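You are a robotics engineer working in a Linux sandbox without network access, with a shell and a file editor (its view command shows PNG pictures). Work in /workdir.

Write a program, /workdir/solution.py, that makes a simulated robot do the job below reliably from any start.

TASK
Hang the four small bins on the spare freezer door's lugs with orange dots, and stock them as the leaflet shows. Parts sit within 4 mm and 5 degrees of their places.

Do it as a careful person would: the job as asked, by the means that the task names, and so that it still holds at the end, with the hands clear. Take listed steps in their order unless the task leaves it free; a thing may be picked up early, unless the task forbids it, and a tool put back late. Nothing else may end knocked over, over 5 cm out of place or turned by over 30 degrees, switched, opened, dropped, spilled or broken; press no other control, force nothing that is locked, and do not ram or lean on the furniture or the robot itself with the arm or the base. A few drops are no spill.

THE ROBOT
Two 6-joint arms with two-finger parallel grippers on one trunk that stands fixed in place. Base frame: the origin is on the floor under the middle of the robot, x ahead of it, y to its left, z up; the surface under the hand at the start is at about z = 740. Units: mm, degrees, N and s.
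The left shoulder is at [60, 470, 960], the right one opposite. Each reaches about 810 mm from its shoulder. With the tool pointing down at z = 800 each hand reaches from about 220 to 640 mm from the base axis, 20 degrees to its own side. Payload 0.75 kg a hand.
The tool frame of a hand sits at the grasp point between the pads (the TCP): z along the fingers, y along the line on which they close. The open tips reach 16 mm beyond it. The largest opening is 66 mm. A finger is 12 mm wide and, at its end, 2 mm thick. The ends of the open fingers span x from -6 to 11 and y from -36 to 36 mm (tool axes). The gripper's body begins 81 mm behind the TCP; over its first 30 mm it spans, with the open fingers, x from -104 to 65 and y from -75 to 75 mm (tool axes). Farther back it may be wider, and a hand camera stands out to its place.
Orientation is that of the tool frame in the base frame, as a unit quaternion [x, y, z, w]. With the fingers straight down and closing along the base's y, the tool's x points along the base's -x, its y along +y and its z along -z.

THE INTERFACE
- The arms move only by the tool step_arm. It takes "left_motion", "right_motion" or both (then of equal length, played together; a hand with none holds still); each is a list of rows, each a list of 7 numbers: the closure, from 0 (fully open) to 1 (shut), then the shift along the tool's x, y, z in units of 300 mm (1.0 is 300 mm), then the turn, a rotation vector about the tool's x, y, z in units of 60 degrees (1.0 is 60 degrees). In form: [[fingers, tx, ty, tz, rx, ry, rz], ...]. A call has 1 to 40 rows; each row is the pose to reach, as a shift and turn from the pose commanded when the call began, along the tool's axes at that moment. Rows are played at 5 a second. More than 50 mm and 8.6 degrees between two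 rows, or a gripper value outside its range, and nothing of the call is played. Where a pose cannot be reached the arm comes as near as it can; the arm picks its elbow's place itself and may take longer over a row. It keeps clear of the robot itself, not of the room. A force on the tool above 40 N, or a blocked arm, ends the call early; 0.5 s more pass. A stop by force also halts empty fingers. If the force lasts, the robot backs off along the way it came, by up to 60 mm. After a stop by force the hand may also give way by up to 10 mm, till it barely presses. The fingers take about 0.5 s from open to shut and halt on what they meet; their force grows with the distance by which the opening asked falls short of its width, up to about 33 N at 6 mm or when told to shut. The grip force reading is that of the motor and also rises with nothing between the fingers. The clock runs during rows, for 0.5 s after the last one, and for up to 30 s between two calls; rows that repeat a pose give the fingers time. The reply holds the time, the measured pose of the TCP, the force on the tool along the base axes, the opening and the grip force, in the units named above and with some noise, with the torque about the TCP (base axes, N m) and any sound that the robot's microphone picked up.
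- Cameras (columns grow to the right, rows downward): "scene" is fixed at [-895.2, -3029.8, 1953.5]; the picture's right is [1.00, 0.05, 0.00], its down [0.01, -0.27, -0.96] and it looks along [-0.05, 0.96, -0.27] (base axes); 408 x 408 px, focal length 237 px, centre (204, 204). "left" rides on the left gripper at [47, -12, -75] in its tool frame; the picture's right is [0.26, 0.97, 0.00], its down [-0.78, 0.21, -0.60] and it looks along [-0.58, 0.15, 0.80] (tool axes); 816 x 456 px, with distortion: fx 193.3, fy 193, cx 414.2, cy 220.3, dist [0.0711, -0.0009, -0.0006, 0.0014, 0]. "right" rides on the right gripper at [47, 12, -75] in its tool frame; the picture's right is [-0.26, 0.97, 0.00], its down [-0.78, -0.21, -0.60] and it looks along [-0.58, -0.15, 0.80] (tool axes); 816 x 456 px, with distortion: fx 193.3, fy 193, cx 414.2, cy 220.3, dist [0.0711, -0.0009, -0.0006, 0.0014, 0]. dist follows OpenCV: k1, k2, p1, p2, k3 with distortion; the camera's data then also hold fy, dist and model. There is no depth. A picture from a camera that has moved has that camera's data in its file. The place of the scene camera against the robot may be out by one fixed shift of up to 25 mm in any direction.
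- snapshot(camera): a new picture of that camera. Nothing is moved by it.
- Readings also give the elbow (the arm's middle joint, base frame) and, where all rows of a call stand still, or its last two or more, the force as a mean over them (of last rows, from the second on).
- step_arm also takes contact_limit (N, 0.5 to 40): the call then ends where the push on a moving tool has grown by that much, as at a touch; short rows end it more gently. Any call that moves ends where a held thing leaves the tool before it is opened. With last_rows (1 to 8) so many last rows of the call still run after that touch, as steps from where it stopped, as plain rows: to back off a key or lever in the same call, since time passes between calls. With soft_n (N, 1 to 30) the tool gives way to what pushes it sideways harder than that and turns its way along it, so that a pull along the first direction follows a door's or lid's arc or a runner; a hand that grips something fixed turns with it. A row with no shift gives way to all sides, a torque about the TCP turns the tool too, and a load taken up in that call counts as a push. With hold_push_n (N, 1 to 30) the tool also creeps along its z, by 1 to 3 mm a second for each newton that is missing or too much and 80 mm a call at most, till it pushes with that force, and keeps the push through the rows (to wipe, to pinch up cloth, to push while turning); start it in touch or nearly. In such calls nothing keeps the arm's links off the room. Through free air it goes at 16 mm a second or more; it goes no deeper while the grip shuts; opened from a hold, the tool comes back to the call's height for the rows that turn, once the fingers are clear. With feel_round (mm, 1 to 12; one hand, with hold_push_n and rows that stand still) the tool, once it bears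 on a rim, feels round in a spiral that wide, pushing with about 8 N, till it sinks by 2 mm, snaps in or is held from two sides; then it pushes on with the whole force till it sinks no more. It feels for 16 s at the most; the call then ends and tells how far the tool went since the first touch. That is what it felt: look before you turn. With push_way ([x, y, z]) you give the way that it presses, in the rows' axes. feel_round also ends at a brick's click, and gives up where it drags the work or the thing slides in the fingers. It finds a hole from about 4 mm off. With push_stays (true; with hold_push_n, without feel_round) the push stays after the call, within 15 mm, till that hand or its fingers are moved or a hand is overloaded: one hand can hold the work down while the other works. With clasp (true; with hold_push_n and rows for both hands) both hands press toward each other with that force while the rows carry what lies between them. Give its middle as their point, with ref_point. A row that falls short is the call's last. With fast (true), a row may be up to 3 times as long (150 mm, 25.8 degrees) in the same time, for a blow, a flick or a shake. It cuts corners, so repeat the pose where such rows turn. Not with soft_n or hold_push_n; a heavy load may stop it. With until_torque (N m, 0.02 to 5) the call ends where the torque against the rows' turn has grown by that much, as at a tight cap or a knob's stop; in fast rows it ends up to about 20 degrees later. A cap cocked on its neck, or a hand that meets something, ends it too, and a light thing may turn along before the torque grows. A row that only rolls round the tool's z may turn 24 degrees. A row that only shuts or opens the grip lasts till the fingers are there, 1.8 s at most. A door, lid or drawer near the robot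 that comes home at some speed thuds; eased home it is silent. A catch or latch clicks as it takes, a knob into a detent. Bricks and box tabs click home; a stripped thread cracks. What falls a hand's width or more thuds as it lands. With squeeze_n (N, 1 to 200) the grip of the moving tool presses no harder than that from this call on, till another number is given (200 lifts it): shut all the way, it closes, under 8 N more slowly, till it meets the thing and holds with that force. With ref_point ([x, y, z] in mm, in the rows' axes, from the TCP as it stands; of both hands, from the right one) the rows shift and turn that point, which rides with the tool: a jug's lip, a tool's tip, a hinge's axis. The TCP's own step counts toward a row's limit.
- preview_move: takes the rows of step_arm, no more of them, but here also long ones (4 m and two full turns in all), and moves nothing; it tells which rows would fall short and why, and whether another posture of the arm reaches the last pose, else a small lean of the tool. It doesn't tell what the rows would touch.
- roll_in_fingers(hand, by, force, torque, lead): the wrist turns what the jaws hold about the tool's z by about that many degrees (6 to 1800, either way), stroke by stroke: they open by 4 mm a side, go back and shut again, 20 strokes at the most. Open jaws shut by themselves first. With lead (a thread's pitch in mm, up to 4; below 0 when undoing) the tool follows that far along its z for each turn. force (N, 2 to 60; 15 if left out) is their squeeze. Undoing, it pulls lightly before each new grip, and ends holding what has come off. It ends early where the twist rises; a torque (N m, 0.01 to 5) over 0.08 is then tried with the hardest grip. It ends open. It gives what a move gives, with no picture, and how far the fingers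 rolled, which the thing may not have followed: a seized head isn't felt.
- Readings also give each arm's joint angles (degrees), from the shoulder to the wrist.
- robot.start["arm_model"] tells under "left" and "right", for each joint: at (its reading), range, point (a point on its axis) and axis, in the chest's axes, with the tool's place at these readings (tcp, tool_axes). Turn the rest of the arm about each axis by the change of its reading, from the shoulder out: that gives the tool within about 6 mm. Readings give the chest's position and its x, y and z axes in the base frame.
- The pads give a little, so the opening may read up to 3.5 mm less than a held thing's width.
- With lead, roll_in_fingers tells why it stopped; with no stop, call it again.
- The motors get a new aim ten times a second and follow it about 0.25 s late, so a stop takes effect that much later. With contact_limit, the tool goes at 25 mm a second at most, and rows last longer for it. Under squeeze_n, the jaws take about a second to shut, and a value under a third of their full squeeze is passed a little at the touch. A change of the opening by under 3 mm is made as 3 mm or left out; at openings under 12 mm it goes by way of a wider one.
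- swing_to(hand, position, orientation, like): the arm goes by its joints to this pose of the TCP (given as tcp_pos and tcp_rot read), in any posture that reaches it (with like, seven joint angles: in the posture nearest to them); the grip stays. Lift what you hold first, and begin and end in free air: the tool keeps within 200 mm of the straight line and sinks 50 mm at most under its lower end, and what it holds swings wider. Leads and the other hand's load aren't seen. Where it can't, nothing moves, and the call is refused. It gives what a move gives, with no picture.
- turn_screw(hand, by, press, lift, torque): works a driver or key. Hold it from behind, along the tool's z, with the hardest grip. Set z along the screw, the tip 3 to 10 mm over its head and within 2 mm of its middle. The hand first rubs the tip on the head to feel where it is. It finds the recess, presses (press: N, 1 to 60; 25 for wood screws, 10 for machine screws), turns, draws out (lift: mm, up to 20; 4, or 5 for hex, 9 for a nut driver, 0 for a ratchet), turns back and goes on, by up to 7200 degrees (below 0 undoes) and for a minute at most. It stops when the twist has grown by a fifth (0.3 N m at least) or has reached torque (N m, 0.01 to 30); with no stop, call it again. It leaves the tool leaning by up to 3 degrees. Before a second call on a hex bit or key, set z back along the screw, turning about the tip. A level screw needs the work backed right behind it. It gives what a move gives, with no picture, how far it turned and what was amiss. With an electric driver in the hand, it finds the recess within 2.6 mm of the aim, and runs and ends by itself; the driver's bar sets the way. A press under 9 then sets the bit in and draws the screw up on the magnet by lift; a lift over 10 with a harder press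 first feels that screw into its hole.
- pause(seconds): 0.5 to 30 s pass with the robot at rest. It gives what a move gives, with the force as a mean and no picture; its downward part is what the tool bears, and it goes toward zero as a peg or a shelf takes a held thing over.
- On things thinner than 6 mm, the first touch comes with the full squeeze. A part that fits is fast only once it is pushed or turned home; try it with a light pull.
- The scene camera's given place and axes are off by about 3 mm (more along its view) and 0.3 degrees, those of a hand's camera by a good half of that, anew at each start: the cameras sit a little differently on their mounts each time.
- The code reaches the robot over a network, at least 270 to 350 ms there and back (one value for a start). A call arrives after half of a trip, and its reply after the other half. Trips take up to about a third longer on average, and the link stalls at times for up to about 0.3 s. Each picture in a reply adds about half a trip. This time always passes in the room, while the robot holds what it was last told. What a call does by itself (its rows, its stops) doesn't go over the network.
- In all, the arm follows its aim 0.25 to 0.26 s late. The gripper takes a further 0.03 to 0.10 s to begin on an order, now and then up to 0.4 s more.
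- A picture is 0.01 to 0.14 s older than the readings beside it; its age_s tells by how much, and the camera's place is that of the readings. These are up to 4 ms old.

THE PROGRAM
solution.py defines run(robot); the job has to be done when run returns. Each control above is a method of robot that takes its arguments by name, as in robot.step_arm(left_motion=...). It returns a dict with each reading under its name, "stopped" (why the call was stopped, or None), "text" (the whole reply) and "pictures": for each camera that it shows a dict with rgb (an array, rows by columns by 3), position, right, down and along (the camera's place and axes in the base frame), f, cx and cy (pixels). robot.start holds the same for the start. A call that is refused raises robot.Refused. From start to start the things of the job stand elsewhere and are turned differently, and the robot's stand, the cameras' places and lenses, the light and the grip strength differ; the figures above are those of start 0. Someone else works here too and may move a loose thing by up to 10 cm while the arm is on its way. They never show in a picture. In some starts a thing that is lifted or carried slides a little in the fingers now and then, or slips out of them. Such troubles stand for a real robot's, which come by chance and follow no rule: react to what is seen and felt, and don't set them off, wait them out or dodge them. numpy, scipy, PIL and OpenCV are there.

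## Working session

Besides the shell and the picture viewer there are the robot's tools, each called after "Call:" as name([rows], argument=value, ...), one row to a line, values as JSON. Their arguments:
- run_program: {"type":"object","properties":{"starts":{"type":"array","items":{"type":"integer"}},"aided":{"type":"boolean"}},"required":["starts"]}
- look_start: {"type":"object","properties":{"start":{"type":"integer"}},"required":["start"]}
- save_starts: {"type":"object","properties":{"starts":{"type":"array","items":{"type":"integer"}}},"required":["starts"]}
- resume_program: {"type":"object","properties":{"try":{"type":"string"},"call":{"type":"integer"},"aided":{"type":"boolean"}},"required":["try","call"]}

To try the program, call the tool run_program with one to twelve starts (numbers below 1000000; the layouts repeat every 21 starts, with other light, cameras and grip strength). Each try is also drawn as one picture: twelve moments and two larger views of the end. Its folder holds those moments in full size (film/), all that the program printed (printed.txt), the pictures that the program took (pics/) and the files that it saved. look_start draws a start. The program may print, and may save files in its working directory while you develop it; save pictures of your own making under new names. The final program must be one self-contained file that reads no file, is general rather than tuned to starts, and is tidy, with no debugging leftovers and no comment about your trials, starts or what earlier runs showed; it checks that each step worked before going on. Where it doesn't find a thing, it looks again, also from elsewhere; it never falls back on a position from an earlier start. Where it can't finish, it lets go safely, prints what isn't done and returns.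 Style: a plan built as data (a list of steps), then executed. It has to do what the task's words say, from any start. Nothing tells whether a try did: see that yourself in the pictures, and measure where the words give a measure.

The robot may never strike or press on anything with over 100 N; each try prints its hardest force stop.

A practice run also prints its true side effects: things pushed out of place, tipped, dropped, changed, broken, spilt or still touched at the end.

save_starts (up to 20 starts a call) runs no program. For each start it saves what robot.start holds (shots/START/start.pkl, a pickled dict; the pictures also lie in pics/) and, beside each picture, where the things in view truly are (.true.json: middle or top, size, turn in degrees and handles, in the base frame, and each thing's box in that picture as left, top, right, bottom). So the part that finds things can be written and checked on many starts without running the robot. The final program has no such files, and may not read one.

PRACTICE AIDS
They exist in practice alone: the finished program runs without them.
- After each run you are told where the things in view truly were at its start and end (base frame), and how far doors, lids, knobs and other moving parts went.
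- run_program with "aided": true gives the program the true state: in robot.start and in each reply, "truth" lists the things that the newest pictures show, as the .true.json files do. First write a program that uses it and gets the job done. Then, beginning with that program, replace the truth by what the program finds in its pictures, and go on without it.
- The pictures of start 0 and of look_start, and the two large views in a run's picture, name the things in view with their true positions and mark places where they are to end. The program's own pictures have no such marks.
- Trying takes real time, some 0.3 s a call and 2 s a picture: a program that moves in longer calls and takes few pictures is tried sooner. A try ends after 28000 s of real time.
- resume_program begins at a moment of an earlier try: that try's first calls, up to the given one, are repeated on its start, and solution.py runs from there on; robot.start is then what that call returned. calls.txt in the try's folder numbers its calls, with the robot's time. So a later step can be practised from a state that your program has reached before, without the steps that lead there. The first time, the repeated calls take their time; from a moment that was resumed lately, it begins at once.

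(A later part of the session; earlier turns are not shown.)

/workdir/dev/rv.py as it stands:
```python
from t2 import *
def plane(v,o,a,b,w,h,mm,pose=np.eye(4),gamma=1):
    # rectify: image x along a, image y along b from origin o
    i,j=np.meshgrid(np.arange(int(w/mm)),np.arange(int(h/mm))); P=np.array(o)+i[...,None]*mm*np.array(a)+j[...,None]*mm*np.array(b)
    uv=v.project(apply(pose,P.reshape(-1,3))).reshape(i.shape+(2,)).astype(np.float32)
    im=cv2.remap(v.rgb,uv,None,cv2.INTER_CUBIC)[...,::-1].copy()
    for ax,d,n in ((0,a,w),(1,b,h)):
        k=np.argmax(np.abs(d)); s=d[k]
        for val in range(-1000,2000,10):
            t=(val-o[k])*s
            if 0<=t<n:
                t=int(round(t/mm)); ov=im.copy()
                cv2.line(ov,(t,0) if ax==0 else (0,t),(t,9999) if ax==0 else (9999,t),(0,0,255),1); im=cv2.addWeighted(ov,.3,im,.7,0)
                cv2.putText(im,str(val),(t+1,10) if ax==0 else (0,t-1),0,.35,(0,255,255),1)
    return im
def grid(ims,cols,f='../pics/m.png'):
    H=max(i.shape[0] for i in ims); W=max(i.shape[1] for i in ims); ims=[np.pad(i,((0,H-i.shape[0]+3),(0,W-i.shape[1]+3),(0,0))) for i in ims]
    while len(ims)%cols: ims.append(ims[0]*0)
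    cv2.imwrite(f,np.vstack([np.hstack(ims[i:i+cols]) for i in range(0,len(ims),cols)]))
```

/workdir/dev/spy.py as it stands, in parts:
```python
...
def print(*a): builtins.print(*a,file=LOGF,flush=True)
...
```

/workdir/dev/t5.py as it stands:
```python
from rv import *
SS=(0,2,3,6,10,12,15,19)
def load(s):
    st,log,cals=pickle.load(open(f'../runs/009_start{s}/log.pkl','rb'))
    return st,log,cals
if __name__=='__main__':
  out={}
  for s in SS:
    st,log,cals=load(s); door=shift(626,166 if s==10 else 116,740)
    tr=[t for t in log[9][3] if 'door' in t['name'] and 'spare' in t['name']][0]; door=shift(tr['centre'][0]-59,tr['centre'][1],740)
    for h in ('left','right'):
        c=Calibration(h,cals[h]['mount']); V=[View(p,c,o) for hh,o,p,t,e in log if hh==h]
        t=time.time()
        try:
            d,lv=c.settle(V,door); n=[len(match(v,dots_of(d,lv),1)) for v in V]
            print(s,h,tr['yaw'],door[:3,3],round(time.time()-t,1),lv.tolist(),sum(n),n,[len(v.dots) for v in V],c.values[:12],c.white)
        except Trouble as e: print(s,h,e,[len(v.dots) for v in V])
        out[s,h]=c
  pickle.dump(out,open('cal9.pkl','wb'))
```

Call:
run_program(starts=[0,2,3,12], aided=true)

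```text
start 0: the program ran to its end; ended at 107 s after 45 calls; force stops 0; side effects: none; picture: runs/027_start0/film.png
truly, at the start (base frame, mm): small door bin middle [397.0, 451.0, 774.0], turned -90.0 degrees; small door bin middle [397.0, 239.0, 774.0], turned -90.0 degrees; small door bin middle [503.0, 451.0, 774.0], turned -90.0 degrees; small door bin middle [503.0, 239.0, 774.0], turned -90.0 degrees; peach nectar can middle [399.0, 35.0, 793.0], turned -110.0 degrees; peach nectar can middle [399.0, -49.0, 793.0], turned -85.0 degrees; peach nectar can middle [410.0, -142.0, 793.0], turned 116.0 degrees; lemon ice carton middle [399.0, -233.0, 790.0], turned -87.0 degrees; lemon ice carton middle [475.0, -233.0, 790.0], turned 76.0 degrees; freeze pop box middle [499.0, -35.0, 793.0], turned -88.0 degrees; blue t-shirt middle [490.0, -495.0, 779.0], its own corners (two of the hem, then the upper outer ends) [[409.0, -490.0, 746.0], [485.0, -472.0, 745.0], [506.0, -593.0, 745.0], [429.0, -422.0, 747.0]], the middle of its top edge [582.0, -548.0, 746.0], 17% lying open; white tub middle [481.0, -505.0, 777.0], turned -90.0 degrees
truly, at the end (base frame, mm): small door bin middle [397.0, 451.0, 774.0], turned -90.0 degrees; small door bin middle [421.0, 235.0, 774.0], turned -91.0 degrees; small door bin middle [503.0, 451.0, 774.0], turned -90.0 degrees; small door bin middle [627.0, 222.0, 822.0], turned -90.0 degrees; peach nectar can middle [399.0, 35.0, 793.0], turned -110.0 degrees; peach nectar can middle [399.0, -49.0, 793.0], turned -85.0 degrees; peach nectar can middle [410.0, -142.0, 793.0], turned 116.0 degrees; lemon ice carton middle [399.0, -233.0, 790.0], turned -87.0 degrees; lemon ice carton middle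 [475.0, -233.0, 790.0], turned 76.0 degrees; freeze pop box middle [499.0, -35.0, 793.0], turned -88.0 degrees; bin tray middle [451.0, 345.0, 747.0], turned -90.0 degrees; spare freezer door middle [685.0, 116.0, 981.0], turned -90.0 degrees; blue t-shirt middle [490.0, -495.0, 779.0], its own corners (two of the hem, then the upper outer ends) [[409.0, -490.0, 746.0], [485.0, -472.0, 745.0], [506.0, -593.0, 745.0], [429.0, -422.0, 747.0]], the middle of its top edge [582.0, -548.0, 746.0], 17% lying open; white tub middle [481.0, -505.0, 777.0], turned -90.0 degrees; stock tray middle [451.0, -105.0, 747.0], turned -90.0 degrees; red tub middle [476.0, 758.0, 777.0], turned -90.0 degrees
hang the lower right bin *a,**k); fit=self.last_fit; return r
  File "solution.py", line 1214, in measure
    raise Trouble(f"the {shape.name} is not where it should be")
<run_path>.Trouble: the bin is not where it should be

start 2: the program ran to its end; ended at 581 s after 211 calls; force stops 0; side effects: none; picture: runs/027_start2/film.png
truly, at the start (base frame, mm): small door bin middle [397.0, 451.0, 774.0], turned -90.0 degrees; small door bin middle [397.0, 239.0, 774.0], turned -90.0 degrees; small door bin middle [503.0, 451.0, 774.0], turned -90.0 degrees; small door bin middle [503.0, 239.0, 774.0], turned -90.0 degrees; peach nectar can middle [399.0, 35.0, 793.0], turned -110.0 degrees; peach nectar can middle [399.0, -49.0, 793.0], turned -85.0 degrees; peach nectar can middle [624.0, -194.0, 789.0], turned -89.0 degrees; lemon ice carton middle [399.0, -233.0, 790.0], turned -87.0 degrees; lemon ice carton middle [488.0, -234.0, 790.0], turned 29.0 degrees; freeze pop box middle [499.0, -35.0, 793.0], turned -88.0 degrees; blue t-shirt middle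 [490.0, -495.0, 779.0], its own corners (two of the hem, then the upper outer ends) [[409.0, -490.0, 746.0], [485.0, -472.0, 745.0], [506.0, -593.0, 745.0], [429.0, -422.0, 747.0]], the middle of its top edge [582.0, -548.0, 746.0], 17% lying open; white tub middle [481.0, -505.0, 777.0], turned -90.0 degrees
truly, at the end (base frame, mm): small door bin middle [628.0, 8.0, 867.0], turned -90.0 degrees; small door bin middle [503.0, 451.0, 774.0], turned -90.0 degrees; small door bin middle [627.0, 222.0, 822.0], turned -90.0 degrees; peach nectar can middle [629.0, 278.0, 845.0], turned -75.0 degrees; peach nectar can middle [628.0, 223.0, 845.0], turned -43.0 degrees; peach nectar can middle [398.0, -51.0, 793.0], turned -139.0 degrees; lemon ice carton middle [399.0, -233.0, 790.0], turned -87.0 degrees; lemon ice carton middle [488.0, -234.0, 790.0], turned 29.0 degrees; freeze pop box middle [499.0, -35.0, 793.0], turned -88.0 degrees; blue t-shirt middle [490.0, -495.0, 779.0], its own corners (two of the hem, then the upper outer ends) [[409.0, -490.0, 746.0], [485.0, -472.0, 745.0], [506.0, -593.0, 745.0], [429.0, -422.0, 747.0]], the middle of its top edge [582.0, -548.0, 746.0], 17% lying open; white tub middle [481.0, -505.0, 777.0], turned -90.0 degrees; stock tray middle [451.0, -105.0, 747.0], turned -90.0 degrees; door leaflet middle [808.0, -398.0, 873.0], turned -103.0 degrees; bin tray middle [451.0, 345.0, 747.0], turned -90.0 degrees
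truly, parts that move: white pizza box back wall turns from 90 (shut) to 0 (open) degrees: -0 at the start, -0 to -0 on the way, -0 at the end; white pizza box lid turns from 90 (shut) to 0 (open) degrees: 0 at the start, 0 to 0 on the way, 0 at the end
stand the right can in the lower left bin t:.0f}'); job.perform(step)
                                       ~~~~~~~~~~~^^^^^^
  File "solution.py", line 1447, in perform
    raise Trouble("too many tries")
<run_path>.Trouble: too many tries

start 3: the program ran to its end; ended at 795 s after 294 calls; force stops 0; side effects: none; picture: runs/027_start3/film.png
truly, at the start (base frame, mm): small door bin middle [397.0, 451.0, 774.0], turned -90.0 degrees; small door bin middle [397.0, 239.0, 774.0], turned -90.0 degrees; small door bin middle [503.0, 451.0, 774.0], turned -90.0 degrees; small door bin middle [503.0, 239.0, 774.0], turned -90.0 degrees; peach nectar can middle [416.0, 29.0, 793.0], turned 111.0 degrees; peach nectar can middle [391.0, -63.0, 793.0], turned -84.0 degrees; peach nectar can middle [376.0, -161.0, 793.0], turned -92.0 degrees; lemon ice carton middle [395.0, -247.0, 790.0], turned -86.0 degrees; lemon ice carton middle [488.0, -201.0, 790.0], turned 5.0 degrees; freeze pop box middle [491.0, -46.0, 793.0], turned -87.0 degrees; blue t-shirt middle [490.0, -495.0, 779.0], its own corners (two of the hem, then the upper outer ends) [[409.0, -490.0, 746.0], [485.0, -472.0, 745.0], [506.0, -593.0, 745.0], [429.0, -422.0, 747.0]], the middle of its top edge [582.0, -548.0, 746.0], 17% lying open; white tub middle [481.0, -505.0, 777.0], turned -90.0 degrees
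truly, at the end (base frame, mm): small door bin middle [628.0, 7.0, 867.0], turned -90.0 degrees; small door bin middle [503.0, 451.0, 774.0], turned -90.0 degrees; small door bin middle [627.0, 221.0, 822.0], turned -90.0 degrees; peach nectar can middle [628.0, 277.0, 845.0], turned 141.0 degrees; peach nectar can middle [627.0, 222.0, 845.0], turned -30.0 degrees; peach nectar can middle [627.0, 165.0, 845.0], turned -71.0 degrees; lemon ice carton middle [403.0, -18.0, 790.0], turned -90.0 degrees; lemon ice carton middle [646.0, 45.0, 887.0], turned 90.0 degrees; freeze pop box middle [491.0, -46.0, 793.0], turned -87.0 degrees; blue t-shirt middle [490.0, -495.0, 779.0], its own corners (two of the hem, then the upper outer ends) [[409.0, -490.0, 746.0], [485.0, -472.0, 745.0], [506.0, -593.0, 745.0], [429.0, -422.0, 747.0]], the middle of its top edge [582.0, -548.0, 746.0], 17% lying open; white tub middle [481.0, -505.0, 777.0], turned -90.0 degrees; stock tray middle [445.0, -117.0, 747.0], turned -89.0 degrees; bin tray middle [451.0, 345.0, 747.0], turned -90.0 degrees; door leaflet middle [846.0, -360.0, 873.0], turned -97.0 degrees
stand the left carton in the lower right bin t:.0f}'); job.perform(step)
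                                       ~~~~~~~~~~~^^^^^^
  File "solution.py", line 1447, in perform
    raise Trouble("too many tries")
<run_path>.Trouble: too many tries

start 12: the program ran to its end; ended at 38 s after 16 calls; force stops 0; side effects: none; picture: runs/027_start12/film.png
truly, at the start (base frame, mm): small door bin middle [395.0, 442.0, 774.0], turned -90.0 degrees; small door bin middle [393.0, 230.0, 774.0], turned -90.0 degrees; small door bin middle [501.0, 441.0, 774.0], turned -90.0 degrees; small door bin middle [499.0, 229.0, 774.0], turned -90.0 degrees; peach nectar can middle [400.0, 16.0, 793.0], turned -168.0 degrees; peach nectar can middle [382.0, -78.0, 793.0], turned -90.0 degrees; peach nectar can middle [633.0, -237.0, 789.0], turned -174.0 degrees; lemon ice carton middle [378.0, -217.0, 790.0], turned 159.0 degrees; lemon ice carton middle [462.0, -268.0, 790.0], turned 75.0 degrees; freeze pop box middle [483.0, -73.0, 793.0], turned -93.0 degrees; blue t-shirt middle [490.0, -495.0, 779.0], its own corners (two of the hem, then the upper outer ends) [[409.0, -490.0, 746.0], [485.0, -472.0, 745.0], [506.0, -593.0, 745.0], [429.0, -422.0, 747.0]], the middle of its top edge [582.0, -548.0, 746.0], 17% lying open; white tub middle [481.0, -505.0, 777.0], turned -90.0 degrees; spare freezer door middle [685.0, 116.0, 981.0], turned -90.0 degrees
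truly, at the end (base frame, mm): small door bin middle [395.0, 441.0, 774.0], turned -90.0 degrees; small door bin middle [393.0, 229.0, 774.0], turned -90.0 degrees; small door bin middle [501.0, 441.0, 774.0], turned -90.0 degrees; small door bin middle [499.0, 227.0, 774.0], turned -90.0 degrees; peach nectar can middle [400.0, 16.0, 793.0], turned -168.0 degrees; peach nectar can middle [382.0, -78.0, 793.0], turned -90.0 degrees; peach nectar can middle [633.0, -237.0, 789.0], turned -174.0 degrees; lemon ice carton middle [378.0, -217.0, 790.0], turned 159.0 degrees; lemon ice carton middle [462.0, -268.0, 790.0], turned 75.0 degrees; freeze pop box middle [483.0, -73.0, 793.0], turned -93.0 degrees; bin tray middle [448.0, 335.0, 747.0], turned -90.0 degrees; spare freezer door middle [685.0, 116.0, 981.0], turned -90.0 degrees; stock tray middle [429.0, -138.0, 747.0], turned -95.0 degrees; blue t-shirt middle [490.0, -495.0, 779.0], its own corners (two of the hem, then the upper outer ends) [[409.0, -490.0, 746.0], [485.0, -472.0, 745.0], [506.0, -593.0, 745.0], [429.0, -422.0, 747.0]], the middle of its top edge [582.0, -548.0, 746.0], 17% lying open; white tub middle [481.0, -505.0, 777.0], turned -90.0 degrees
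hang the lower left bin *a,**k); fit=self.last_fit; return r
  File "solution.py", line 1214, in measure
    raise Trouble(f"the {shape.name} is not where it should be")
<run_path>.Trouble: the bin is not where it should be
```

```bash
cd /workdir/runs; for s in 0 12; do echo == $s; cut -c1-230 027_start$s/log.txt | head -70; done
```

```text
== 0
hang the lower left bin t0
  move left v-0.6 from[503. 239.] hd0 tcp[-17. -87.  59.] z[ 0.6  0.  -0.8] x[0.8 0.  0.6]
 4 pick true[503. 239. 774.] yaw0 tilt0/0 err[ 0.7  0.5 -0.9] dyaw0.0 tilt0.0 e0.81 c0.80 n130 op24.1 d1.2
   settle 1 tries miss 1.5 [1.4 0.5 0.1] bias [ 0.   0.1 -0.   0.1  0.  -0.1]
 9 pick true[503. 239. 774.] yaw0 tilt0/0 err[ 0.6  1.1 -0.6] dyaw0.1 tilt0.1 e0.75 c0.78 n62 op2.2 d0.7
 11 pick true[505. 237. 797.] yaw0 tilt1/2 err[ 0.4  0.2 -1.1] dyaw-0.0 tilt1.4 e0.75 c0.81 n63 op2.2 d0.4
 14 carry true[577. 223. 843.] yaw0 tilt1/3 err[ 0.5  0.3 -2. ] dyaw0.1 tilt1.6 e0.74 c0.72 n60 op2.2 d1.8
 20 hang true[623. 223. 844.] yaw-1 tilt2/6 err[ 0.6  0.8 -1.5] dyaw0.8 tilt1.3 e0.81 c0.70 n54 op2.2 d1.3
 27 let_go true[627. 222. 822.] yaw0 tilt2/3 err[ 0.3  0.7 -1.9] dyaw-0.3 tilt1.9 e0.78 c0.90 n128 op12.2 d1.9
hang the lower right bin t63
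  move left v-9.0 from[397. 239.] hd0 tcp[-13.  87.  63.] z[ 0.7  0.  -0.7] x[-0.7  0.  -0.7]
 31 pick true[397. 239. 774.] yaw0 tilt0/0 err[ 0.1 -0.  -0.4] dyaw0.1 tilt0.0 e0.76 c0.78 n147 op24.4 d0.4
   settle 3 tries miss 0.6 [-0.4 -0.2  0.6] bias [-0.1  0.  -0.1  0.3  0.1 -0.3]
 38 pick true[397. 239. 774.] yaw0 tilt0/0 err[-0.9  1.1 -0.1] dyaw0.8 tilt0.2 e0.78 c0.64 n62 op2.2 d1.5
 40 pick true[398. 240. 798.] yaw1 tilt1/3 err[-0.7  1.5  0.6] dyaw0.5 tilt1.2 e0.76 c0.71 n64 op2.2 d0.7
   STOP step_arm stopped in row 5 (left hand): the held thing left the tool; the commanded pose is now the measured one
   TEXT 42 ['stopped in row 5 (left hand): the held thing left the tool; the commanded pose is now the measured one']
To hang the lower right bin: the left arm was stopped: stopped in row 5 (left hand): the held thing left the tool; the commanded pose is now the measured one; trying again.
   WATCH 45 bin [421. 235. 774.] -91.0 0 35
 45 carry true[421. 235. 774.] yaw-1 tilt0/0 err[-22.9   5.5  31.9] dyaw1.8 tilt0.5 FAILED op0.0 
Traceback (most recent call last):
  File "solution.py", line 1439, in perform
    self.bring(step)
    ~~~~~~~~~~^^^^^^
  File "solution.py", line 1412, in bring
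    way = self.carry(move.arm, chosen)
  File "solution.py", line 1328, in carry
    arm.travel(way.poses[0] @ inv(arm.hold), self.obstacles(arm))
    ~~~~~~~~~~^^^^^^^^^^^^^^^^^^^^^^^^^^^^^^^^^^^^^^^^^^^^^^^^^^^
  File "solution.py", line 1011, in travel
    return self.follow(path, margin if self.held else 1.3 * margin)
           ~~~~~~~~~~~^^^^^^^^^^^^^^^^^^^^^^^^^^^^^^^^^^^^^^^^^^^^^
  File "solution.py", line 846, in follow
    self.send(list(rows) + [rows[-1]] * 2 + [self.lead(last, 0)])
    ~~~~~~~~~^^^^^^^^^^^^^^^^^^^^^^^^^^^^^^^^^^^^^^^^^^^^^^^^^^^^
  File "solution.py", line 826, in send
    raise Trouble(f"the {self.hand} arm was stopped: {reply['stopped'] or 'it left its path'}")
<run_path>.Trouble: the left arm was stopped: stopped in row 5 (left hand): the held thing left the tool; the commanded pose is now the measured one

During handling of the above exception, another exception occurred:

Traceback (most recent call last):
  File "solution.py", line 1565, in run
    print(step.words,f't{spy.t:.0f}'); job.perform(step)
                                       ~~~~~~~~~~~^^^^^^
  File "solution.py", line 1446, in perform
    self.recover()
    ~~~~~~~~~~~~^^
  File "solution.py", line 1388, in recover
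    self.set_down(arm, self.carry(arm, ways_down(arm.held.shape, self.vacated[-1])))
                       ~~~~~~~~~~^^^^^^^^^^^^^^^^^^^^^^^^^^^^^^^^^^^^^^^^^^^^^^^^^^
  File "solution.py", line 1329, in carry
    if self.measure(arm, arm.held, IN_HAND[arm.held.shape]) < 3:
       ~~~~~~~~~~~~^^^^^^^^^^^^^^^^^^^^^^^^^^^^^^^^^^^^^^^^
  File "solution.py", line 1534, in measure
    r=m0(self,arm,thing,spread,*a,**k); fit=self.last_fit; return r
  File "solution.py", line 1214, in measure
    raise Trouble(f"the {shape.name} is not where it should be")
<run_path>.Trouble: the bin is not where it should be

== 12
hang the lower left bin t0
  move left v-0.6 from[499. 229.] hd0 tcp[-17. -87.  59.] z[ 0.6  0.  -0.8] x[0.8 0.  0.6]
 4 pick true[499. 229. 774.] yaw0 tilt0/0 err[ 0.2 -0.4 -0.4] dyaw-0.4 tilt0.0 e0.81 c0.48 n132 op23.8 d0.6
 10 pick true[499. 229. 774.] yaw0 tilt0/0 err[-0.2 -0.3 -0.3] dyaw-0.3 tilt0.1 e0.77 c0.58 n61 op2.3 d0.4
   STOP step_arm stopped in row 11 (left hand): the held thing left the tool; the commanded pose is now the measured one
   TEXT 11 ['stopped in row 11 (left hand): the held thing left the tool; the commanded pose is now the measured one']
To hang the lower left bin: the left arm was stopped: stopped in row 11 (left hand): the held thing left the tool; the commanded pose is now the measured one; trying again.
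 16 carry true[499. 227. 774.] yaw0 tilt0/0 err[-1.4  2.6 29.4] dyaw-0.2 tilt0.3 FAILED op0.0 
Traceback (most recent call last):
  File "solution.py", line 1439, in perform
    self.bring(step)
    ~~~~~~~~~~^^^^^^
  File "solution.py", line 1411, in bring
    self.pick(move, 25)
    ~~~~~~~~~^^^^^^^^^^
  File "solution.py", line 1553, in pick
    g=m.grasp.pose; print(f'  move {m.arm.hand} v{m.value:.1f} from{m.pose[:2,3].round()} hd{heading_of(m.pose):.0f} tcp{g[:3,3].round()} z{g[:3,2].round(2)} x{g[:3,0].round(1)}'); return p0(self,m,*a,**k)
                                                                                                                                                                                            ~~^^^^^^^^^^^^^^^
  File "solution.py", line 1310, in pick
    arm.glide(shift(0, 0, lift) @ arm.tool, speed=6)
    ~~~~~~~~~^^^^^^^^^^^^^^^^^^^^^^^^^^^^^^^^^^^^^^^
  File "solution.py", line 867, in glide
    self.follow(np.vstack(lines), speed, free)
    ~~~~~~~~~~~^^^^^^^^^^^^^^^^^^^^^^^^^^^^^^^
  File "solution.py", line 846, in follow
    self.send(list(rows) + [rows[-1]] * 2 + [self.lead(last, 0)])
    ~~~~~~~~~^^^^^^^^^^^^^^^^^^^^^^^^^^^^^^^^^^^^^^^^^^^^^^^^^^^^
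  File "solution.py", line 826, in send
    raise Trouble(f"the {self.hand} arm was stopped: {reply['stopped'] or 'it left its path'}")
<run_path>.Trouble: the left arm was stopped: stopped in row 11 (left hand): the held thing left the tool; the commanded pose is now the measured one

During handling of the above exception, another exception occurred:

Traceback (most recent call last):
  File "solution.py", line 1565, in run
    print(step.words,f't{spy.t:.0f}'); job.perform(step)
                                       ~~~~~~~~~~~^^^^^^
  File "solution.py", line 1446, in perform
    self.recover()
    ~~~~~~~~~~~~^^
  File "solution.py", line 1388, in recover
    self.set_down(arm, self.carry(arm, ways_down(arm.held.shape, self.vacated[-1])))
                       ~~~~~~~~~~^^^^^^^^^^^^^^^^^^^^^^^^^^^^^^^^^^^^^^^^^^^^^^^^^^
  File "solution.py", line 1329, in carry
    if self.measure(arm, arm.held, IN_HAND[arm.held.shape]) < 3:
       ~~~~~~~~~~~~^^^^^^^^^^^^^^^^^^^^^^^^^^^^^^^^^^^^^^^^
  File "solution.py", line 1534, in measure
    r=m0(self,arm,thing,spread,*a,**k); fit=self.last_fit; return r
  File "solution.py", line 1214, in measure
    raise Trouble(f"the {shape.name} is not where it should be")
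<run_path>.Trouble: the bin is not where it should be
```

```bash
cd /workdir/runs; for s in 2; do echo == $s; cut -c1-200 027_start$s/log.txt | head -120; done; cat ../dev/mv.py
```

```text
== 2
hang the lower left bin t0
  move left v-0.6 from[503. 239.] hd0 tcp[-17. -87.  59.] z[ 0.6  0.  -0.8] x[0.8 0.  0.6]
 4 pick true[503. 239. 774.] yaw0 tilt0/0 err[ 0.6 -0.4 -0.5] dyaw0.1 tilt0.0 e0.75 c0.79 n131 op24.2 d0.8
 9 pick true[503. 238. 774.] yaw0 tilt0/0 err[-0.  -0.2 -0.2] dyaw0.4 tilt0.1 e0.79 c0.82 n58 op2.3 d1.0
 11 pick true[503. 237. 795.] yaw0 tilt1/5 err[ 0.7 -0.3  0.7] dyaw0.6 tilt1.2 e0.82 c0.81 n60 op2.3 d0.5
 14 carry true[579. 223. 843.] yaw0 tilt0/0 err[0.6 0.2 0.1] dyaw-0.1 tilt0.7 e0.81 c0.82 n60 op2.3 d0.6
 19 hang true[621. 222. 842.] yaw0 tilt1/3 err[2.2 0.1 0.9] dyaw-0.0 tilt4.0 e0.67 c0.79 n53 op2.3 d4.2
 26 let_go true[627. 222. 822.] yaw0 tilt2/2 err[-0.2 -0.2 -1. ] dyaw-0.2 tilt1.4 e0.70 c0.89 n116 op12.3 d1.5
hang the lower right bin t64
  move left v-9.0 from[397. 239.] hd0 tcp[-17.  87.  59.] z[ 0.6  0.  -0.8] x[0.8 0.  0.6]
 29 pick true[397. 239. 774.] yaw0 tilt0/0 err[ 0.9 -0.4 -0.4] dyaw-0.0 tilt0.0 e0.81 c0.89 n136 op24.4 d1.0
 33 pick true[398. 239. 775.] yaw0 tilt0/1 err[ 0.3 -0.6 -1.1] dyaw-0.8 tilt0.2 e0.72 c0.83 n102 op2.3 d0.7
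 35 pick true[397. 239. 797.] yaw-1 tilt1/5 err[ 1.  -1.  -0.3] dyaw-0.2 tilt1.3 e0.71 c0.85 n101 op2.3 d0.3
 38 carry true[576.  10. 884.] yaw1 tilt2/6 err[ 0.6 -0.1  0.3] dyaw-0.4 tilt1.1 e0.61 c0.87 n102 op2.3 d2.0
 45 hang true[622.  10. 888.] yaw0 tilt2/4 err[-0.1 -0.2 -1.8] dyaw-0.1 tilt1.8 e0.60 c0.86 n85 op2.3 d2.3
 52 let_go true[628.   8. 867.] yaw0 tilt0/0 err[ 0.2  0.4 -1.5] dyaw0.2 tilt0.4 e0.76 c0.89 n122 op12.3 d1.0
stand the left can in the lower left bin t132
  move left v9.2 from[399.  35.] hd-0 tcp[-4.  0. 94.] z[ 0.7  0.  -0.7] x[-0.7  0.  -0.7]
 56 pick true[399.  35. 793.] yaw-20 tilt0/0 err[-0.5 -0.3  0.5] dyaw0.0 tilt0.0 e0.95 c0.85 n92 op66.0 d0.8
 58 pick true[399.  35. 793.] yaw-20 tilt0/0 err[-0.9 -0.3  0.9] dyaw0.0 tilt0.1 e0.87 c0.84 n51 op66.0 d0.5
 61 pick true[399.  36. 815.] yaw-20 tilt0/0 err[-1.2 -0.7  0.7] dyaw0.0 tilt0.1 e0.88 c0.83 n43 op48.8 d0.5
 64 carry true[568. 281. 947.] yaw15 tilt1/0 err[-0.4  0.1 -0.5] dyaw0.0 tilt1.7 e0.87 c0.84 n43 op48.8 d1.5
 73 let_go true[629. 278. 845.] yaw15 tilt2/2 err[-0.2  0.6 -0.5] dyaw0.0 tilt1.3 e0.87 c0.85 n93 op55.8 d1.7
stand the middle can in the lower left bin t190
  move left v1.3 from[399. -49.] hd-10 tcp[-5.  0. 84.] z[ 0.8  0.  -0.6] x[-0.6  0.  -0.8]
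 76 pick true[399. -49. 793.] yaw5 tilt0/0 err[-0.9  0.1  0.6] dyaw0.0 tilt0.0 e0.92 c0.84 n67 op65.8 d1.1
 78 pick true[399. -49. 793.] yaw5 tilt0/0 err[-0.8  0.3  0.6] dyaw0.0 tilt0.1 e0.87 c0.84 n50 op65.8 d0.2
 82 pick true[398. -48. 815.] yaw5 tilt0/0 err[-1.   0.4  1.3] dyaw0.0 tilt0.8 e0.89 c0.81 n39 op49.0 d1.2
 85 carry true[568. 223. 941.] yaw47 tilt1/1 err[ 0.3  0.4 -0.2] dyaw0.0 tilt1.9 e0.88 c0.83 n40 op48.9 d2.3
 92 let_go true[628. 223. 845.] yaw47 tilt2/3 err[-1.1  0.2 -0.7] dyaw0.0 tilt1.0 e0.80 c0.85 n83 op55.9 d1.9
stand the right can in the lower left bin t242
  move right v10.0 from[ 624. -194.] hd11 tcp[ 0.  0. 86.] z[ 0.3  0.  -0.9] x[-0.9  0.  -0.3]
 97 pick true[ 624. -194.  789.] yaw1 tilt0/0 err[ 0.9  0.5 -0.5] dyaw0.0 tilt0.0 e0.89 c0.78 n86 op66.0 d1.1
 100 pick true[ 624. -194.  789.] yaw1 tilt0/0 err[ 0.2  0.1 -0.3] dyaw0.0 tilt0.4 e0.81 c0.79 n80 op66.0 d0.8
 105 pick true[ 625. -194.  809.] yaw1 tilt0/0 err[-0.1  0.4 -0.1] dyaw0.0 tilt0.8 e0.88 c0.78 n63 op48.8 d1.4
 108 carry true[398. -46. 825.] yaw-49 tilt1/1 err[ 0.4 -0.3 -0.9] dyaw0.0 tilt0.5 e0.79 c0.75 n64 op48.8 d0.4
 113 let_go true[398. -51. 793.] yaw-49 tilt0/0 err[ 0.3  0.3 -0.2] dyaw0.0 tilt0.0 e0.83 c0.72 n84 op55.6 d2.1
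To stand the right can in the lower left bin: no arm can bring a can to its place; trying again.
To stand the right can in the lower left bin: no loose can is in sight; trying again.
   WATCH 131 can [398. -51. 793.] -139.0 0 361
   WATCH 131 carton [ 399. -233.  790.] -87.0 0 89
   WATCH 133 can [398. -51. 793.] -139.0 0 361
   WATCH 133 carton [ 399. -233.  790.] -87.0 0 89
   WATCH 137 can [398. -51. 793.] -139.0 0 361
   WATCH 137 carton [ 399. -233.  790.] -87.0 0 89
   WATCH 139 can [398. -51. 793.] -139.0 0 361
   WATCH 139 carton [ 399. -233.  790.] -87.0 0 89
   WATCH 141 can [398. -51. 793.] -139.0 0 361
   WATCH 141 carton [ 399. -233.  790.] -87.0 0 89
To stand the right can in the lower left bin: no loose can is in sight; trying again.
   WATCH 145 can [398. -51. 793.] -139.0 0 361
   WATCH 145 carton [ 399. -233.  790.] -87.0 0 89
   WATCH 147 can [398. -51. 793.] -139.0 0 361
   WATCH 147 carton [ 399. -233.  790.] -87.0 0 89
   WATCH 151 can [398. -51. 793.] -139.0 0 361
   WATCH 151 carton [ 399. -233.  790.] -87.0 0 89
   WATCH 153 can [398. -51. 793.] -139.0 0 361
   WATCH 153 carton [ 399. -233.  790.] -87.0 0 89
   WATCH 155 can [398. -51. 793.] -139.0 0 361
   WATCH 155 carton [ 399. -233.  790.] -87.0 0 89
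To stand the right can in the lower left bin: no loose can is in sight; trying again.
   WATCH 159 can [398. -51. 793.] -139.0 0 361
   WATCH 159 carton [ 399. -233.  790.] -87.0 0 89
   WATCH 161 can [398. -51. 793.] -139.0 0 361
   WATCH 161 carton [ 399. -233.  790.] -87.0 0 89
   WATCH 165 can [398. -51. 793.] -139.0 0 361
   WATCH 165 carton [ 399. -233.  790.] -87.0 0 89
   WATCH 167 can [398. -51. 793.] -139.0 0 361
   WATCH 167 carton [ 399. -233.  790.] -87.0 0 89
   WATCH 169 can [398. -51. 793.] -139.0 0 361
   WATCH 169 carton [ 399. -233.  790.] -87.0 0 89
To stand the right can in the lower left bin: no loose can is in sight; trying again.
   WATCH 173 can [398. -51. 793.] -139.0 0 361
   WATCH 173 carton [ 399. -233.  790.] -87.0 0 89
   WATCH 175 can [398. -51. 793.] -139.0 0 361
   WATCH 175 carton [ 399. -233.  790.] -87.0 0 89
   WATCH 179 can [398. -51. 793.] -139.0 0 361
   WATCH 179 carton [ 399. -233.  790.] -87.0 0 89
   WATCH 181 can [398. -51. 793.] -139.0 0 361
   WATCH 181 carton [ 399. -233.  790.] -87.0 0 89
   WATCH 183 can [398. -51. 793.] -139.0 0 361
   WATCH 183 carton [ 399. -233.  790.] -87.0 0 89
To stand the right can in the lower left bin: no loose can is in sight; trying again.
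   WATCH 187 can [398. -51. 793.] -139.0 0 361
   WATCH 187 carton [ 399. -233.  790.] -87.0 0 89
   WATCH 189 can [398. -51. 793.] -139.0 0 361
   WATCH 189 carton [ 399. -233.  790.] -87.0 0 89
   WATCH 193 can [398. -51. 793.] -139.0 0 361
   WATCH 193 carton [ 399. -233.  790.] -87.0 0 89
   WATCH 195 can [398. -51. 793.] -139.0 0 361
   WATCH 195 carton [ 399. -233.  790.] -87.0 0 89
   WATCH 197 can [398. -51. 793.] -139.0 0 361
   WATCH 197 carton [ 399. -233.  790.] -87.0 0 89
To stand the right can in the lower left bin: no loose can is in sight; trying again.
   WATCH 201 can [398. -51. 793.] -139.0 0 361
   WATCH 201 carton [ 399. -233.  790.] -87.0 0 89
   WATCH 203 can [398. -51. 793.] -139.0 0 361
   WATCH 203 carton [ 399. -233.  790.] -87.0 0 89
   WATCH 207 can [398. -51. 793.] -139.0 0 361
   WATCH 207 carton [ 399. -233.  790.] -87.0 0 89
   WATCH 209 can [398. -51. 793.] -139.0 0 361
   WATCH 209 carton [ 399. -233.  790.] -87.0 0 89
   WATCH 211 can [398. -51. 793.] -139.0 0 361
   WATCH 211 carton [ 399. -233.  790.] -87.0 0 89
Traceback (most recent call last):
  File "solution.py", line 1565, in run
    print(step.words,f't{spy.t:.0f}'); job.perform(step)
                                       ~~~~~~~~~~~^^^^^^
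  File "solution.py", line 1447, in perform
    raise Trouble("too many tries")
<run_path>.Trouble: too many tries

from t10 import *
from rv import grid
from i_job import *
import glob
SH={s.name:s for s in (BIN,CAN,CARTON,BOX)}
def mload(run):
    M=pickle.load(open(glob.glob(f'../runs/{run}/meas.pkl')[0],'rb'))
    for m in M:
        if isinstance(m['cal'],dict): c=object.__new__(Calibration); c.__dict__.update(m['cal'])
        else: c=CAL9[int(run.split('start')[1]),m['hand']]
        m['view']=View(dict(m['pic'],rgb=cv2.imdecode(m['pic']['rgb'],1)),c,m['opening']); m['sh']=SH[m['shape']]
        mid=apply(m['pose'],m['sh'].middle[:3,3]); ts=[t for t in true_things(m['truth']) if t.shape is m['sh']]
        m['true']=min(ts,key=lambda t:norm(t.raw['centre']-mid)) if ts else None
        m['screens']=[s.moved(m['door']) for s in DOOR[:6]]+[s.moved(p) for n,p in m['others'] if n!='bin' for s in SH[n].solids]
    return M
def show(m,k=1.5):
    im=draw(m['view'],m['sh'],m['guess'],k=k,col=(0,0,255)); im=draw(m['view'],m['sh'],m['pose'],im,k=k)
    cv2.putText(im,f"{m['n']} {m['tag']}",(10,im.shape[0]-10),0,1,(255,255,255),2); return im
if __name__=='__main__':
    M=mload(sys.argv[1]); ns=list(map(int,sys.argv[2:])); M=[m for m in M if not ns or m['n'] in ns]
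    grid([show(m,1.5 if len(M)<3 else 1) for m in M],1 if len(M)<3 else 2)
```

```bash
cd /workdir/runs; grep -v WATCH 027_start3/log.txt | cut -c1-200 | sed -n 28,90p; python3 - <<'E'
import pickle,numpy as np
for s in range(20):
    r=pickle.load(open(f'/workdir/shots/{s}/start.pkl','rb')); print(s,np.round(r['left_tcp_pos']),np.round(r['right_tcp_pos']),end=' | ' if s%2==0 else '\n')
E
```

```text
  move left v0.2 from[391. -63.] hd-19 tcp[-6.  0. 84.] z[ 0.9  0.  -0.5] x[-0.5  0.  -0.9]
 84 pick true[391. -63. 793.] yaw6 tilt0/0 err[-0.9  0.5  0.6] dyaw0.0 tilt0.0 e0.94 c0.83 n55 op65.9 d1.2
   settle 0 tries miss 1.8 [ 0.1 -1.8  0.6] bias [-0.1 -0.1  0.   0.  -0.1 -0.2]
 86 pick true[391. -63. 793.] yaw6 tilt0/0 err[-0.6  0.2  0.3] dyaw0.0 tilt0.0 e0.88 c0.85 n50 op65.9 d0.5
   settle 5 tries miss 0.4 [-0.3 -0.1 -0. ] bias [-0.1 -0.1  0.  -0.3 -0.   0. ]
 94 pick true[391. -64. 816.] yaw6 tilt0/0 err[-0.8  0.4 -0.3] dyaw0.0 tilt0.4 e0.92 c0.81 n41 op48.8 d0.6
 97 carry true[568. 223. 948.] yaw61 tilt0/1 err[-0.6 -0.4  1.1] dyaw0.0 tilt0.2 e0.82 c0.81 n41 op48.8 d0.2
 107 let_go true[627. 222. 845.] yaw60 tilt2/2 err[-0.5  0.7 -0.6] dyaw0.0 tilt0.9 e0.73 c0.78 n55 op55.8 d2.2
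stand the right can in the lower left bin t268
  move left v-5.2 from[ 376. -161.] hd-67 tcp[ -3.   0. 102.] z[ 0.6  0.  -0.8] x[-0.8  0.  -0.6]
 110 pick true[ 376. -161.  793.] yaw-2 tilt0/0 err[ 0.4 -0.1  0.2] dyaw0.0 tilt0.0 e0.85 c0.84 n91 op65.8 d0.4
 112 pick true[ 376. -161.  793.] yaw-2 tilt0/0 err[0.3 0.  0. ] dyaw0.0 tilt0.3 e0.83 c0.79 n89 op65.8 d0.3
 117 pick true[ 375. -160.  815.] yaw-2 tilt0/1 err[ 0.2 -0.3 -0.4] dyaw0.0 tilt0.7 e0.87 c0.82 n75 op48.2 d1.7
 120 carry true[567. 166. 945.] yaw15 tilt0/1 err[-0.5 -0.4 -0.3] dyaw0.0 tilt0.5 e0.76 c0.83 n75 op48.2 d0.3
 131 let_go true[625. 163. 845.] yaw15 tilt2/2 err[ 0.4  0.5 -0.6] dyaw0.0 tilt1.3 e0.83 c0.77 n81 op56.3 d3.5
  move left v-8.1 from[626. 164.] hd-55 tcp[ -3.   0. 102.] z[ 0.6  0.  -0.8] x[-0.8  0.  -0.6]
 134 pick true[625. 163. 845.] yaw15 tilt2/2 err[ 0.3  0.5 -0.3] dyaw0.0 tilt1.3 e0.87 c0.84 n79 op56.3 d0.3
 136 pick true[625. 163. 845.] yaw15 tilt2/2 err[ 0.2  0.6 -0.2] dyaw0.0 tilt1.5 e0.77 c0.83 n83 op56.3 d0.2
 140 pick true[625. 163. 845.] yaw15 tilt2/3 err[ 0.  -0.4  0.7] dyaw0.0 tilt1.7 e0.74 c0.82 n73 op48.6 d0.8
 145 let_go true[627. 165. 845.] yaw19 tilt2/2 err[ 0.2  0.3 -0.6] dyaw0.0 tilt1.4 e0.90 c0.82 n76 op55.6 d1.6
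stand the left carton in the lower right bin t360
  move right v10.4 from[ 395. -247.] hd4 tcp[-0.  1. 80.] z[ 0.   0.1 -1. ] x[-0.   1.   0.1]
 150 pick true[ 395. -247.  790.] yaw4 tilt0/0 err[-0.1  0.2  0.6] dyaw0.5 tilt0.0 e0.95 c0.90 n58 op62.0 d0.6
 152 pick true[ 395. -247.  790.] yaw4 tilt0/0 err[-0.5  0.3  0.3] dyaw0.3 tilt0.1 e0.86 c0.85 n55 op62.0 d0.5
 157 pick true[ 393. -248.  812.] yaw4 tilt1/1 err[-0.   0.2  0.3] dyaw0.7 tilt0.4 e0.88 c0.85 n45 op39.8 d0.7
 160 carry true[402. -21. 819.] yaw0 tilt1/2 err[-0.7  0.2  0.6] dyaw-0.1 tilt1.0 e0.84 c0.88 n46 op39.8 d0.3
 166 let_go true[403. -18. 790.] yaw0 tilt0/0 err[-0.6 -0.1  0.5] dyaw0.1 tilt0.0 e0.95 c0.90 n58 op57.8 d1.1
  move right v-2.1 from[ 488. -201.] hd-85 tcp[ -4. -13.  98.] z[ 0.2  0.6 -0.7] x[ 0.2 -0.8 -0.6]
 169 pick true[ 488. -201.  790.] yaw-85 tilt0/0 err[0.9 0.4 0.3] dyaw0.5 tilt0.0 e0.95 c0.92 n94 op65.8 d1.0
 172 pick true[ 488. -201.  790.] yaw-85 tilt0/0 err[ 0.1 -0.   0.4] dyaw-0.5 tilt0.2 e0.85 c0.89 n65 op65.8 d1.0
 177 pick true[ 486. -201.  808.] yaw-85 tilt1/1 err[-0.  -1.4  0.2] dyaw-0.1 tilt1.0 e0.86 c0.88 n64 op42.6 d1.2
 180 carry true[559.  48. 958.] yaw0 tilt21/10 err[-0.2 -0.2  0.3] dyaw0.2 tilt20.9 e0.85 c0.88 n58 op42.5 d1.3
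   settle 5 tries miss 1.0 [ 1.1  0.4 -1.4] bias [ 0.  -0.9  0.6  0.2 -0.8 -0.3]
 192 let_go true[631.  48. 887.] yaw0 tilt2/1 err[-1.   0.6  0.4] dyaw0.1 tilt1.7 e0.80 c0.90 n126 op58.6 d3.0
To stand the left carton in the lower right bin: no arm can put the carton right; trying again.
  move left v-10.2 from[631.  49.] hd0 tcp[-9. -5. 87.] z[ 0.6 -0.3 -0.8] x[ 0.2  1.  -0.2]
 210 pick true[631.  48. 887.] yaw0 tilt2/1 err[-0.1 -0.5  0. ] dyaw0.0 tilt2.4 e0.74 c0.87 n143 op66.0 d1.5
 213 pick true[631.  48. 887.] yaw0 tilt2/1 err[-0.4  0.5  0.4] dyaw-0.2 tilt2.2 e0.76 c0.83 n108 op66.0 d1.1
   settle 6 tries miss 4.7 [ 1.9 -1.3  5.8] bias [ 0.  -0.2  0.8 -0.  -0.6  0.2]
To stand the left carton in the lower right bin: the fingers missed the carton; trying again.
  move left v-9.8 from[632.  49.] hd-0 tcp[-9. -5. 87.] z[ 0.6 -0.3 -0.8] x[ 0.2  1.  -0.2]
 239 pick true[646.  45. 887.] yaw0 tilt0/0 err[-0.5  0.   0.5] dyaw0.5 tilt0.6 e0.81 c0.86 n150 op66.0 d15.3
To stand the left carton in the lower right bin: the carton has moved; trying again.
To stand the left carton in the lower right bin: no arm can put the carton right; trying again.
To stand the left carton in the lower right bin: no arm can put the carton right; trying again.
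To stand the left carton in the lower right bin: no arm can put the carton right; trying again.
Traceback (most recent call last):
  File "solution.py", line 1565, in run
    print(step.words,f't{spy.t:.0f}'); job.perform(step)
                                       ~~~~~~~~~~~^^^^^^
  File "solution.py", line 1447, in perform
    raise Trouble("too many tries")
<run_path>.Trouble: too many tries

0 [ 277.  221. 1186.] [ 300. -470. 1156.] | 1 [ 300.  191. 1186.] [ 300. -470. 1156.]
2 [ 275.  225. 1187.] [ 300. -470. 1156.] | 3 [ 285.  210. 1186.] [ 300. -470. 1156.]
4 [ 295.  196. 1186.] [ 301. -470. 1156.] | 5 [ 300.  191. 1186.] [ 300. -470. 1156.]
6 [ 283.  213. 1187.] [ 300. -470. 1156.] | 7 [ 254.  141. 1186.] [ 300. -470. 1156.]
8 [ 266.  235. 1186.] [ 300. -470. 1156.] | 9 [ 288.  207. 1186.] [ 300. -470. 1156.]
10 [ 281.  217. 1186.] [ 300. -470. 1156.] | 11 [ 296.  197. 1186.] [ 300. -470. 1156.]
12 [ 302.  187. 1186.] [ 300. -470. 1156.] | 13 [ 276.  223. 1186.] [ 300. -471. 1156.]
14 [ 299.  191. 1186.] [ 300. -470. 1156.] | 15 [ 281.  217. 1186.] [ 300. -470. 1156.]
16 [ 300.  188. 1186.] [ 300. -471. 1157.] | 17 [ 291.  204. 1186.] [ 300. -470. 1156.]
18 [ 294.  200. 1186.] [ 300. -470. 1156.] | 19 [ 314.  278. 1186.] [ 300. -470. 1156.]
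```

```bash
cd /workdir/runs/027_start2; ls; ls pics | head -80 | tr '\n' ' '; sed -n 112,132p calls.txt; cat ../../dev/t10.py | head -60; cat ../../dev/rv.py; cat ../../dev/d9.py
```

```text
calls.txt
film
film.png
log.txt
meas.pkl
pics
printed.txt
solution.py
000_left.json 000_left.png 000_right.json 000_right.png 000_scene.json 000_scene.png 005_left.json 005_left.png 011_left.json 011_left.png 014_left.json 014_left.png 018_left.json 018_left.png 025_left.json 025_left.png 035_left.json 035_left.png 039_left.json 039_left.png 044_left.json 044_left.png 047_left.json 047_left.png 051_left.json 051_left.png 061_left.json 061_left.png 070_left.json 070_left.png 075_left.json 075_left.png 077_left.json 077_left.png 081_left.json 081_left.png 085_left.json 085_left.png 096_left.json 096_left.png 100_left.json 100_left.png 102_left.json 102_left.png 107_left.json 107_left.png 110_left.json 110_left.png 119_left.json 119_left.png 125_right.json 125_right.png 128_right.json 128_right.png 134_right.json 134_right.png 138_right.json 138_right.png 143_right.json 143_right.png 148_left.json 148_left.png 150_left.json 150_left.png 155_right.json 155_right.png 157_right.json 157_right.png 159_right.json 159_right.png 164_left.json 164_left.png 166_left.json 166_left.png 171_right.json 171_right.png 173_right.json 173_right.png 175_right.json 175_right.png 112 297.6 s step_arm
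113 297.9 s snapshot
114 310.6 s step_arm
115 312.4 s step_arm
116 316.1 s step_arm
117 316.4 s snapshot
118 320.2 s step_arm
119 320.6 s snapshot
120 325.8 s step_arm
121 327.6 s step_arm
122 333.1 s step_arm
123 333.5 s snapshot
124 337.3 s step_arm
125 337.6 s snapshot
126 341.2 s step_arm
127 341.6 s snapshot
128 351.4 s step_arm
129 352.9 s step_arm
130 356.6 s step_arm
131 356.9 s snapshot
132 360.8 s step_arm
from d9 import *
def draw(v,shape,pose,im=None,k=2,col=(0,255,0)):
    if im is None: im=cv2.resize(np.clip(v.rgb*(200/v.calibration.white.mean()),0,255).astype(np.uint8)[...,::-1],None,fx=k,fy=k,interpolation=cv2.INTER_CUBIC)
    m=shape.marks; sight=unit(apply(inv(pose),v.pose[:3,3])-m[:,:3]); a,b=(sight*m[:,6:9]).sum(1),(sight*m[:,9:12]).sum(1)
    ok=((a>0)!=(b>0))|((a>0)&(b>0)&((m[:,6:9]*m[:,9:12]).sum(1)<.5))
    for p in v.project(apply(pose,m[ok,:3])): cv2.circle(im,tuple((((p+.5)*k-.5)*16).round().astype(int)),int(8*k+4),col,-1,cv2.LINE_AA,4)
    return im
def perr(shape,true,pose):
    e=untwist(inv(true@shape.middle)@pose@shape.middle); e[:3]=true[:3,:3]@e[:3]
    e[5]=0 if not shape.symmetry else (e[5]+shape.symmetry/2)%shape.symmetry-shape.symmetry/2
    return e
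if __name__=='__main__':
  rng=np.random.default_rng(0); E={}
  for s in SS:
    V,T=scene(s); D=[x.moved(shift(626,166 if s==10 else 116,740)) for x in DOOR[:6]]
    for t in T:
        so=[x for u in T if u is not t and u.shape is not BIN for x in u.solids]+D
        vs=V[:10] if t.shape is BIN else V[10:]
        t0=time.time(); f=Fit(t.shape,t.pose@twist(rng.normal(0,1,6)*[3,3,1.5,0,0,3]),vs,[4,4,2,.01,.01,4],so)
        e=perr(t.shape,t.pose,f.pose); E.setdefault(t.shape.name,[]).append(np.r_[e[[0,1,2,5]],f.edges*10,f.colour*10,f.seen,time.time()-t0])
  for k,x in E.items(): print(k,'mean',np.mean(x,0),'sd',np.std(x,0),'min',np.min(x,0),'max',np.max(x,0),sep='\n  ')
from t2 import *
def plane(v,o,a,b,w,h,mm,pose=np.eye(4),gamma=1):
    # rectify: image x along a, image y along b from origin o
    i,j=np.meshgrid(np.arange(int(w/mm)),np.arange(int(h/mm))); P=np.array(o)+i[...,None]*mm*np.array(a)+j[...,None]*mm*np.array(b)
    uv=v.project(apply(pose,P.reshape(-1,3))).reshape(i.shape+(2,)).astype(np.float32)
    im=cv2.remap(v.rgb,uv,None,cv2.INTER_CUBIC)[...,::-1].copy()
    for ax,d,n in ((0,a,w),(1,b,h)):
        k=np.argmax(np.abs(d)); s=d[k]
        for val in range(-1000,2000,10):
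            t=(val-o[k])*s
            if 0<=t<n:
                t=int(round(t/mm)); ov=im.copy()
                cv2.line(ov,(t,0) if ax==0 else (0,t),(t,9999) if ax==0 else (9999,t),(0,0,255),1); im=cv2.addWeighted(ov,.3,im,.7,0)
                cv2.putText(im,str(val),(t+1,10) if ax==0 else (0,t-1),0,.35,(0,255,255),1)
    return im
def grid(ims,cols,f='../pics/m.png'):
    H=max(i.shape[0] for i in ims); W=max(i.shape[1] for i in ims); ims=[np.pad(i,((0,H-i.shape[0]+3),(0,W-i.shape[1]+3),(0,0))) for i in ims]
    while len(ims)%cols: ims.append(ims[0]*0)
    cv2.imwrite(f,np.vstack([np.hstack(ims[i:i+cols]) for i in range(0,len(ims),cols)]))
from t5 import *
from g_arm import *
exec(open('base.py').read())
CAL9=pickle.load(open('cal9.pkl','rb'))
def scene(s):
    st,log,cals=load(s); V=[View(p,CAL9[s,h],o) for h,o,p,t,e in log]; seen={}
    for l in log:
        for t in true_things(l[3]): seen[tuple(t.raw['centre'])]=t
    return V,list(seen.values())
```

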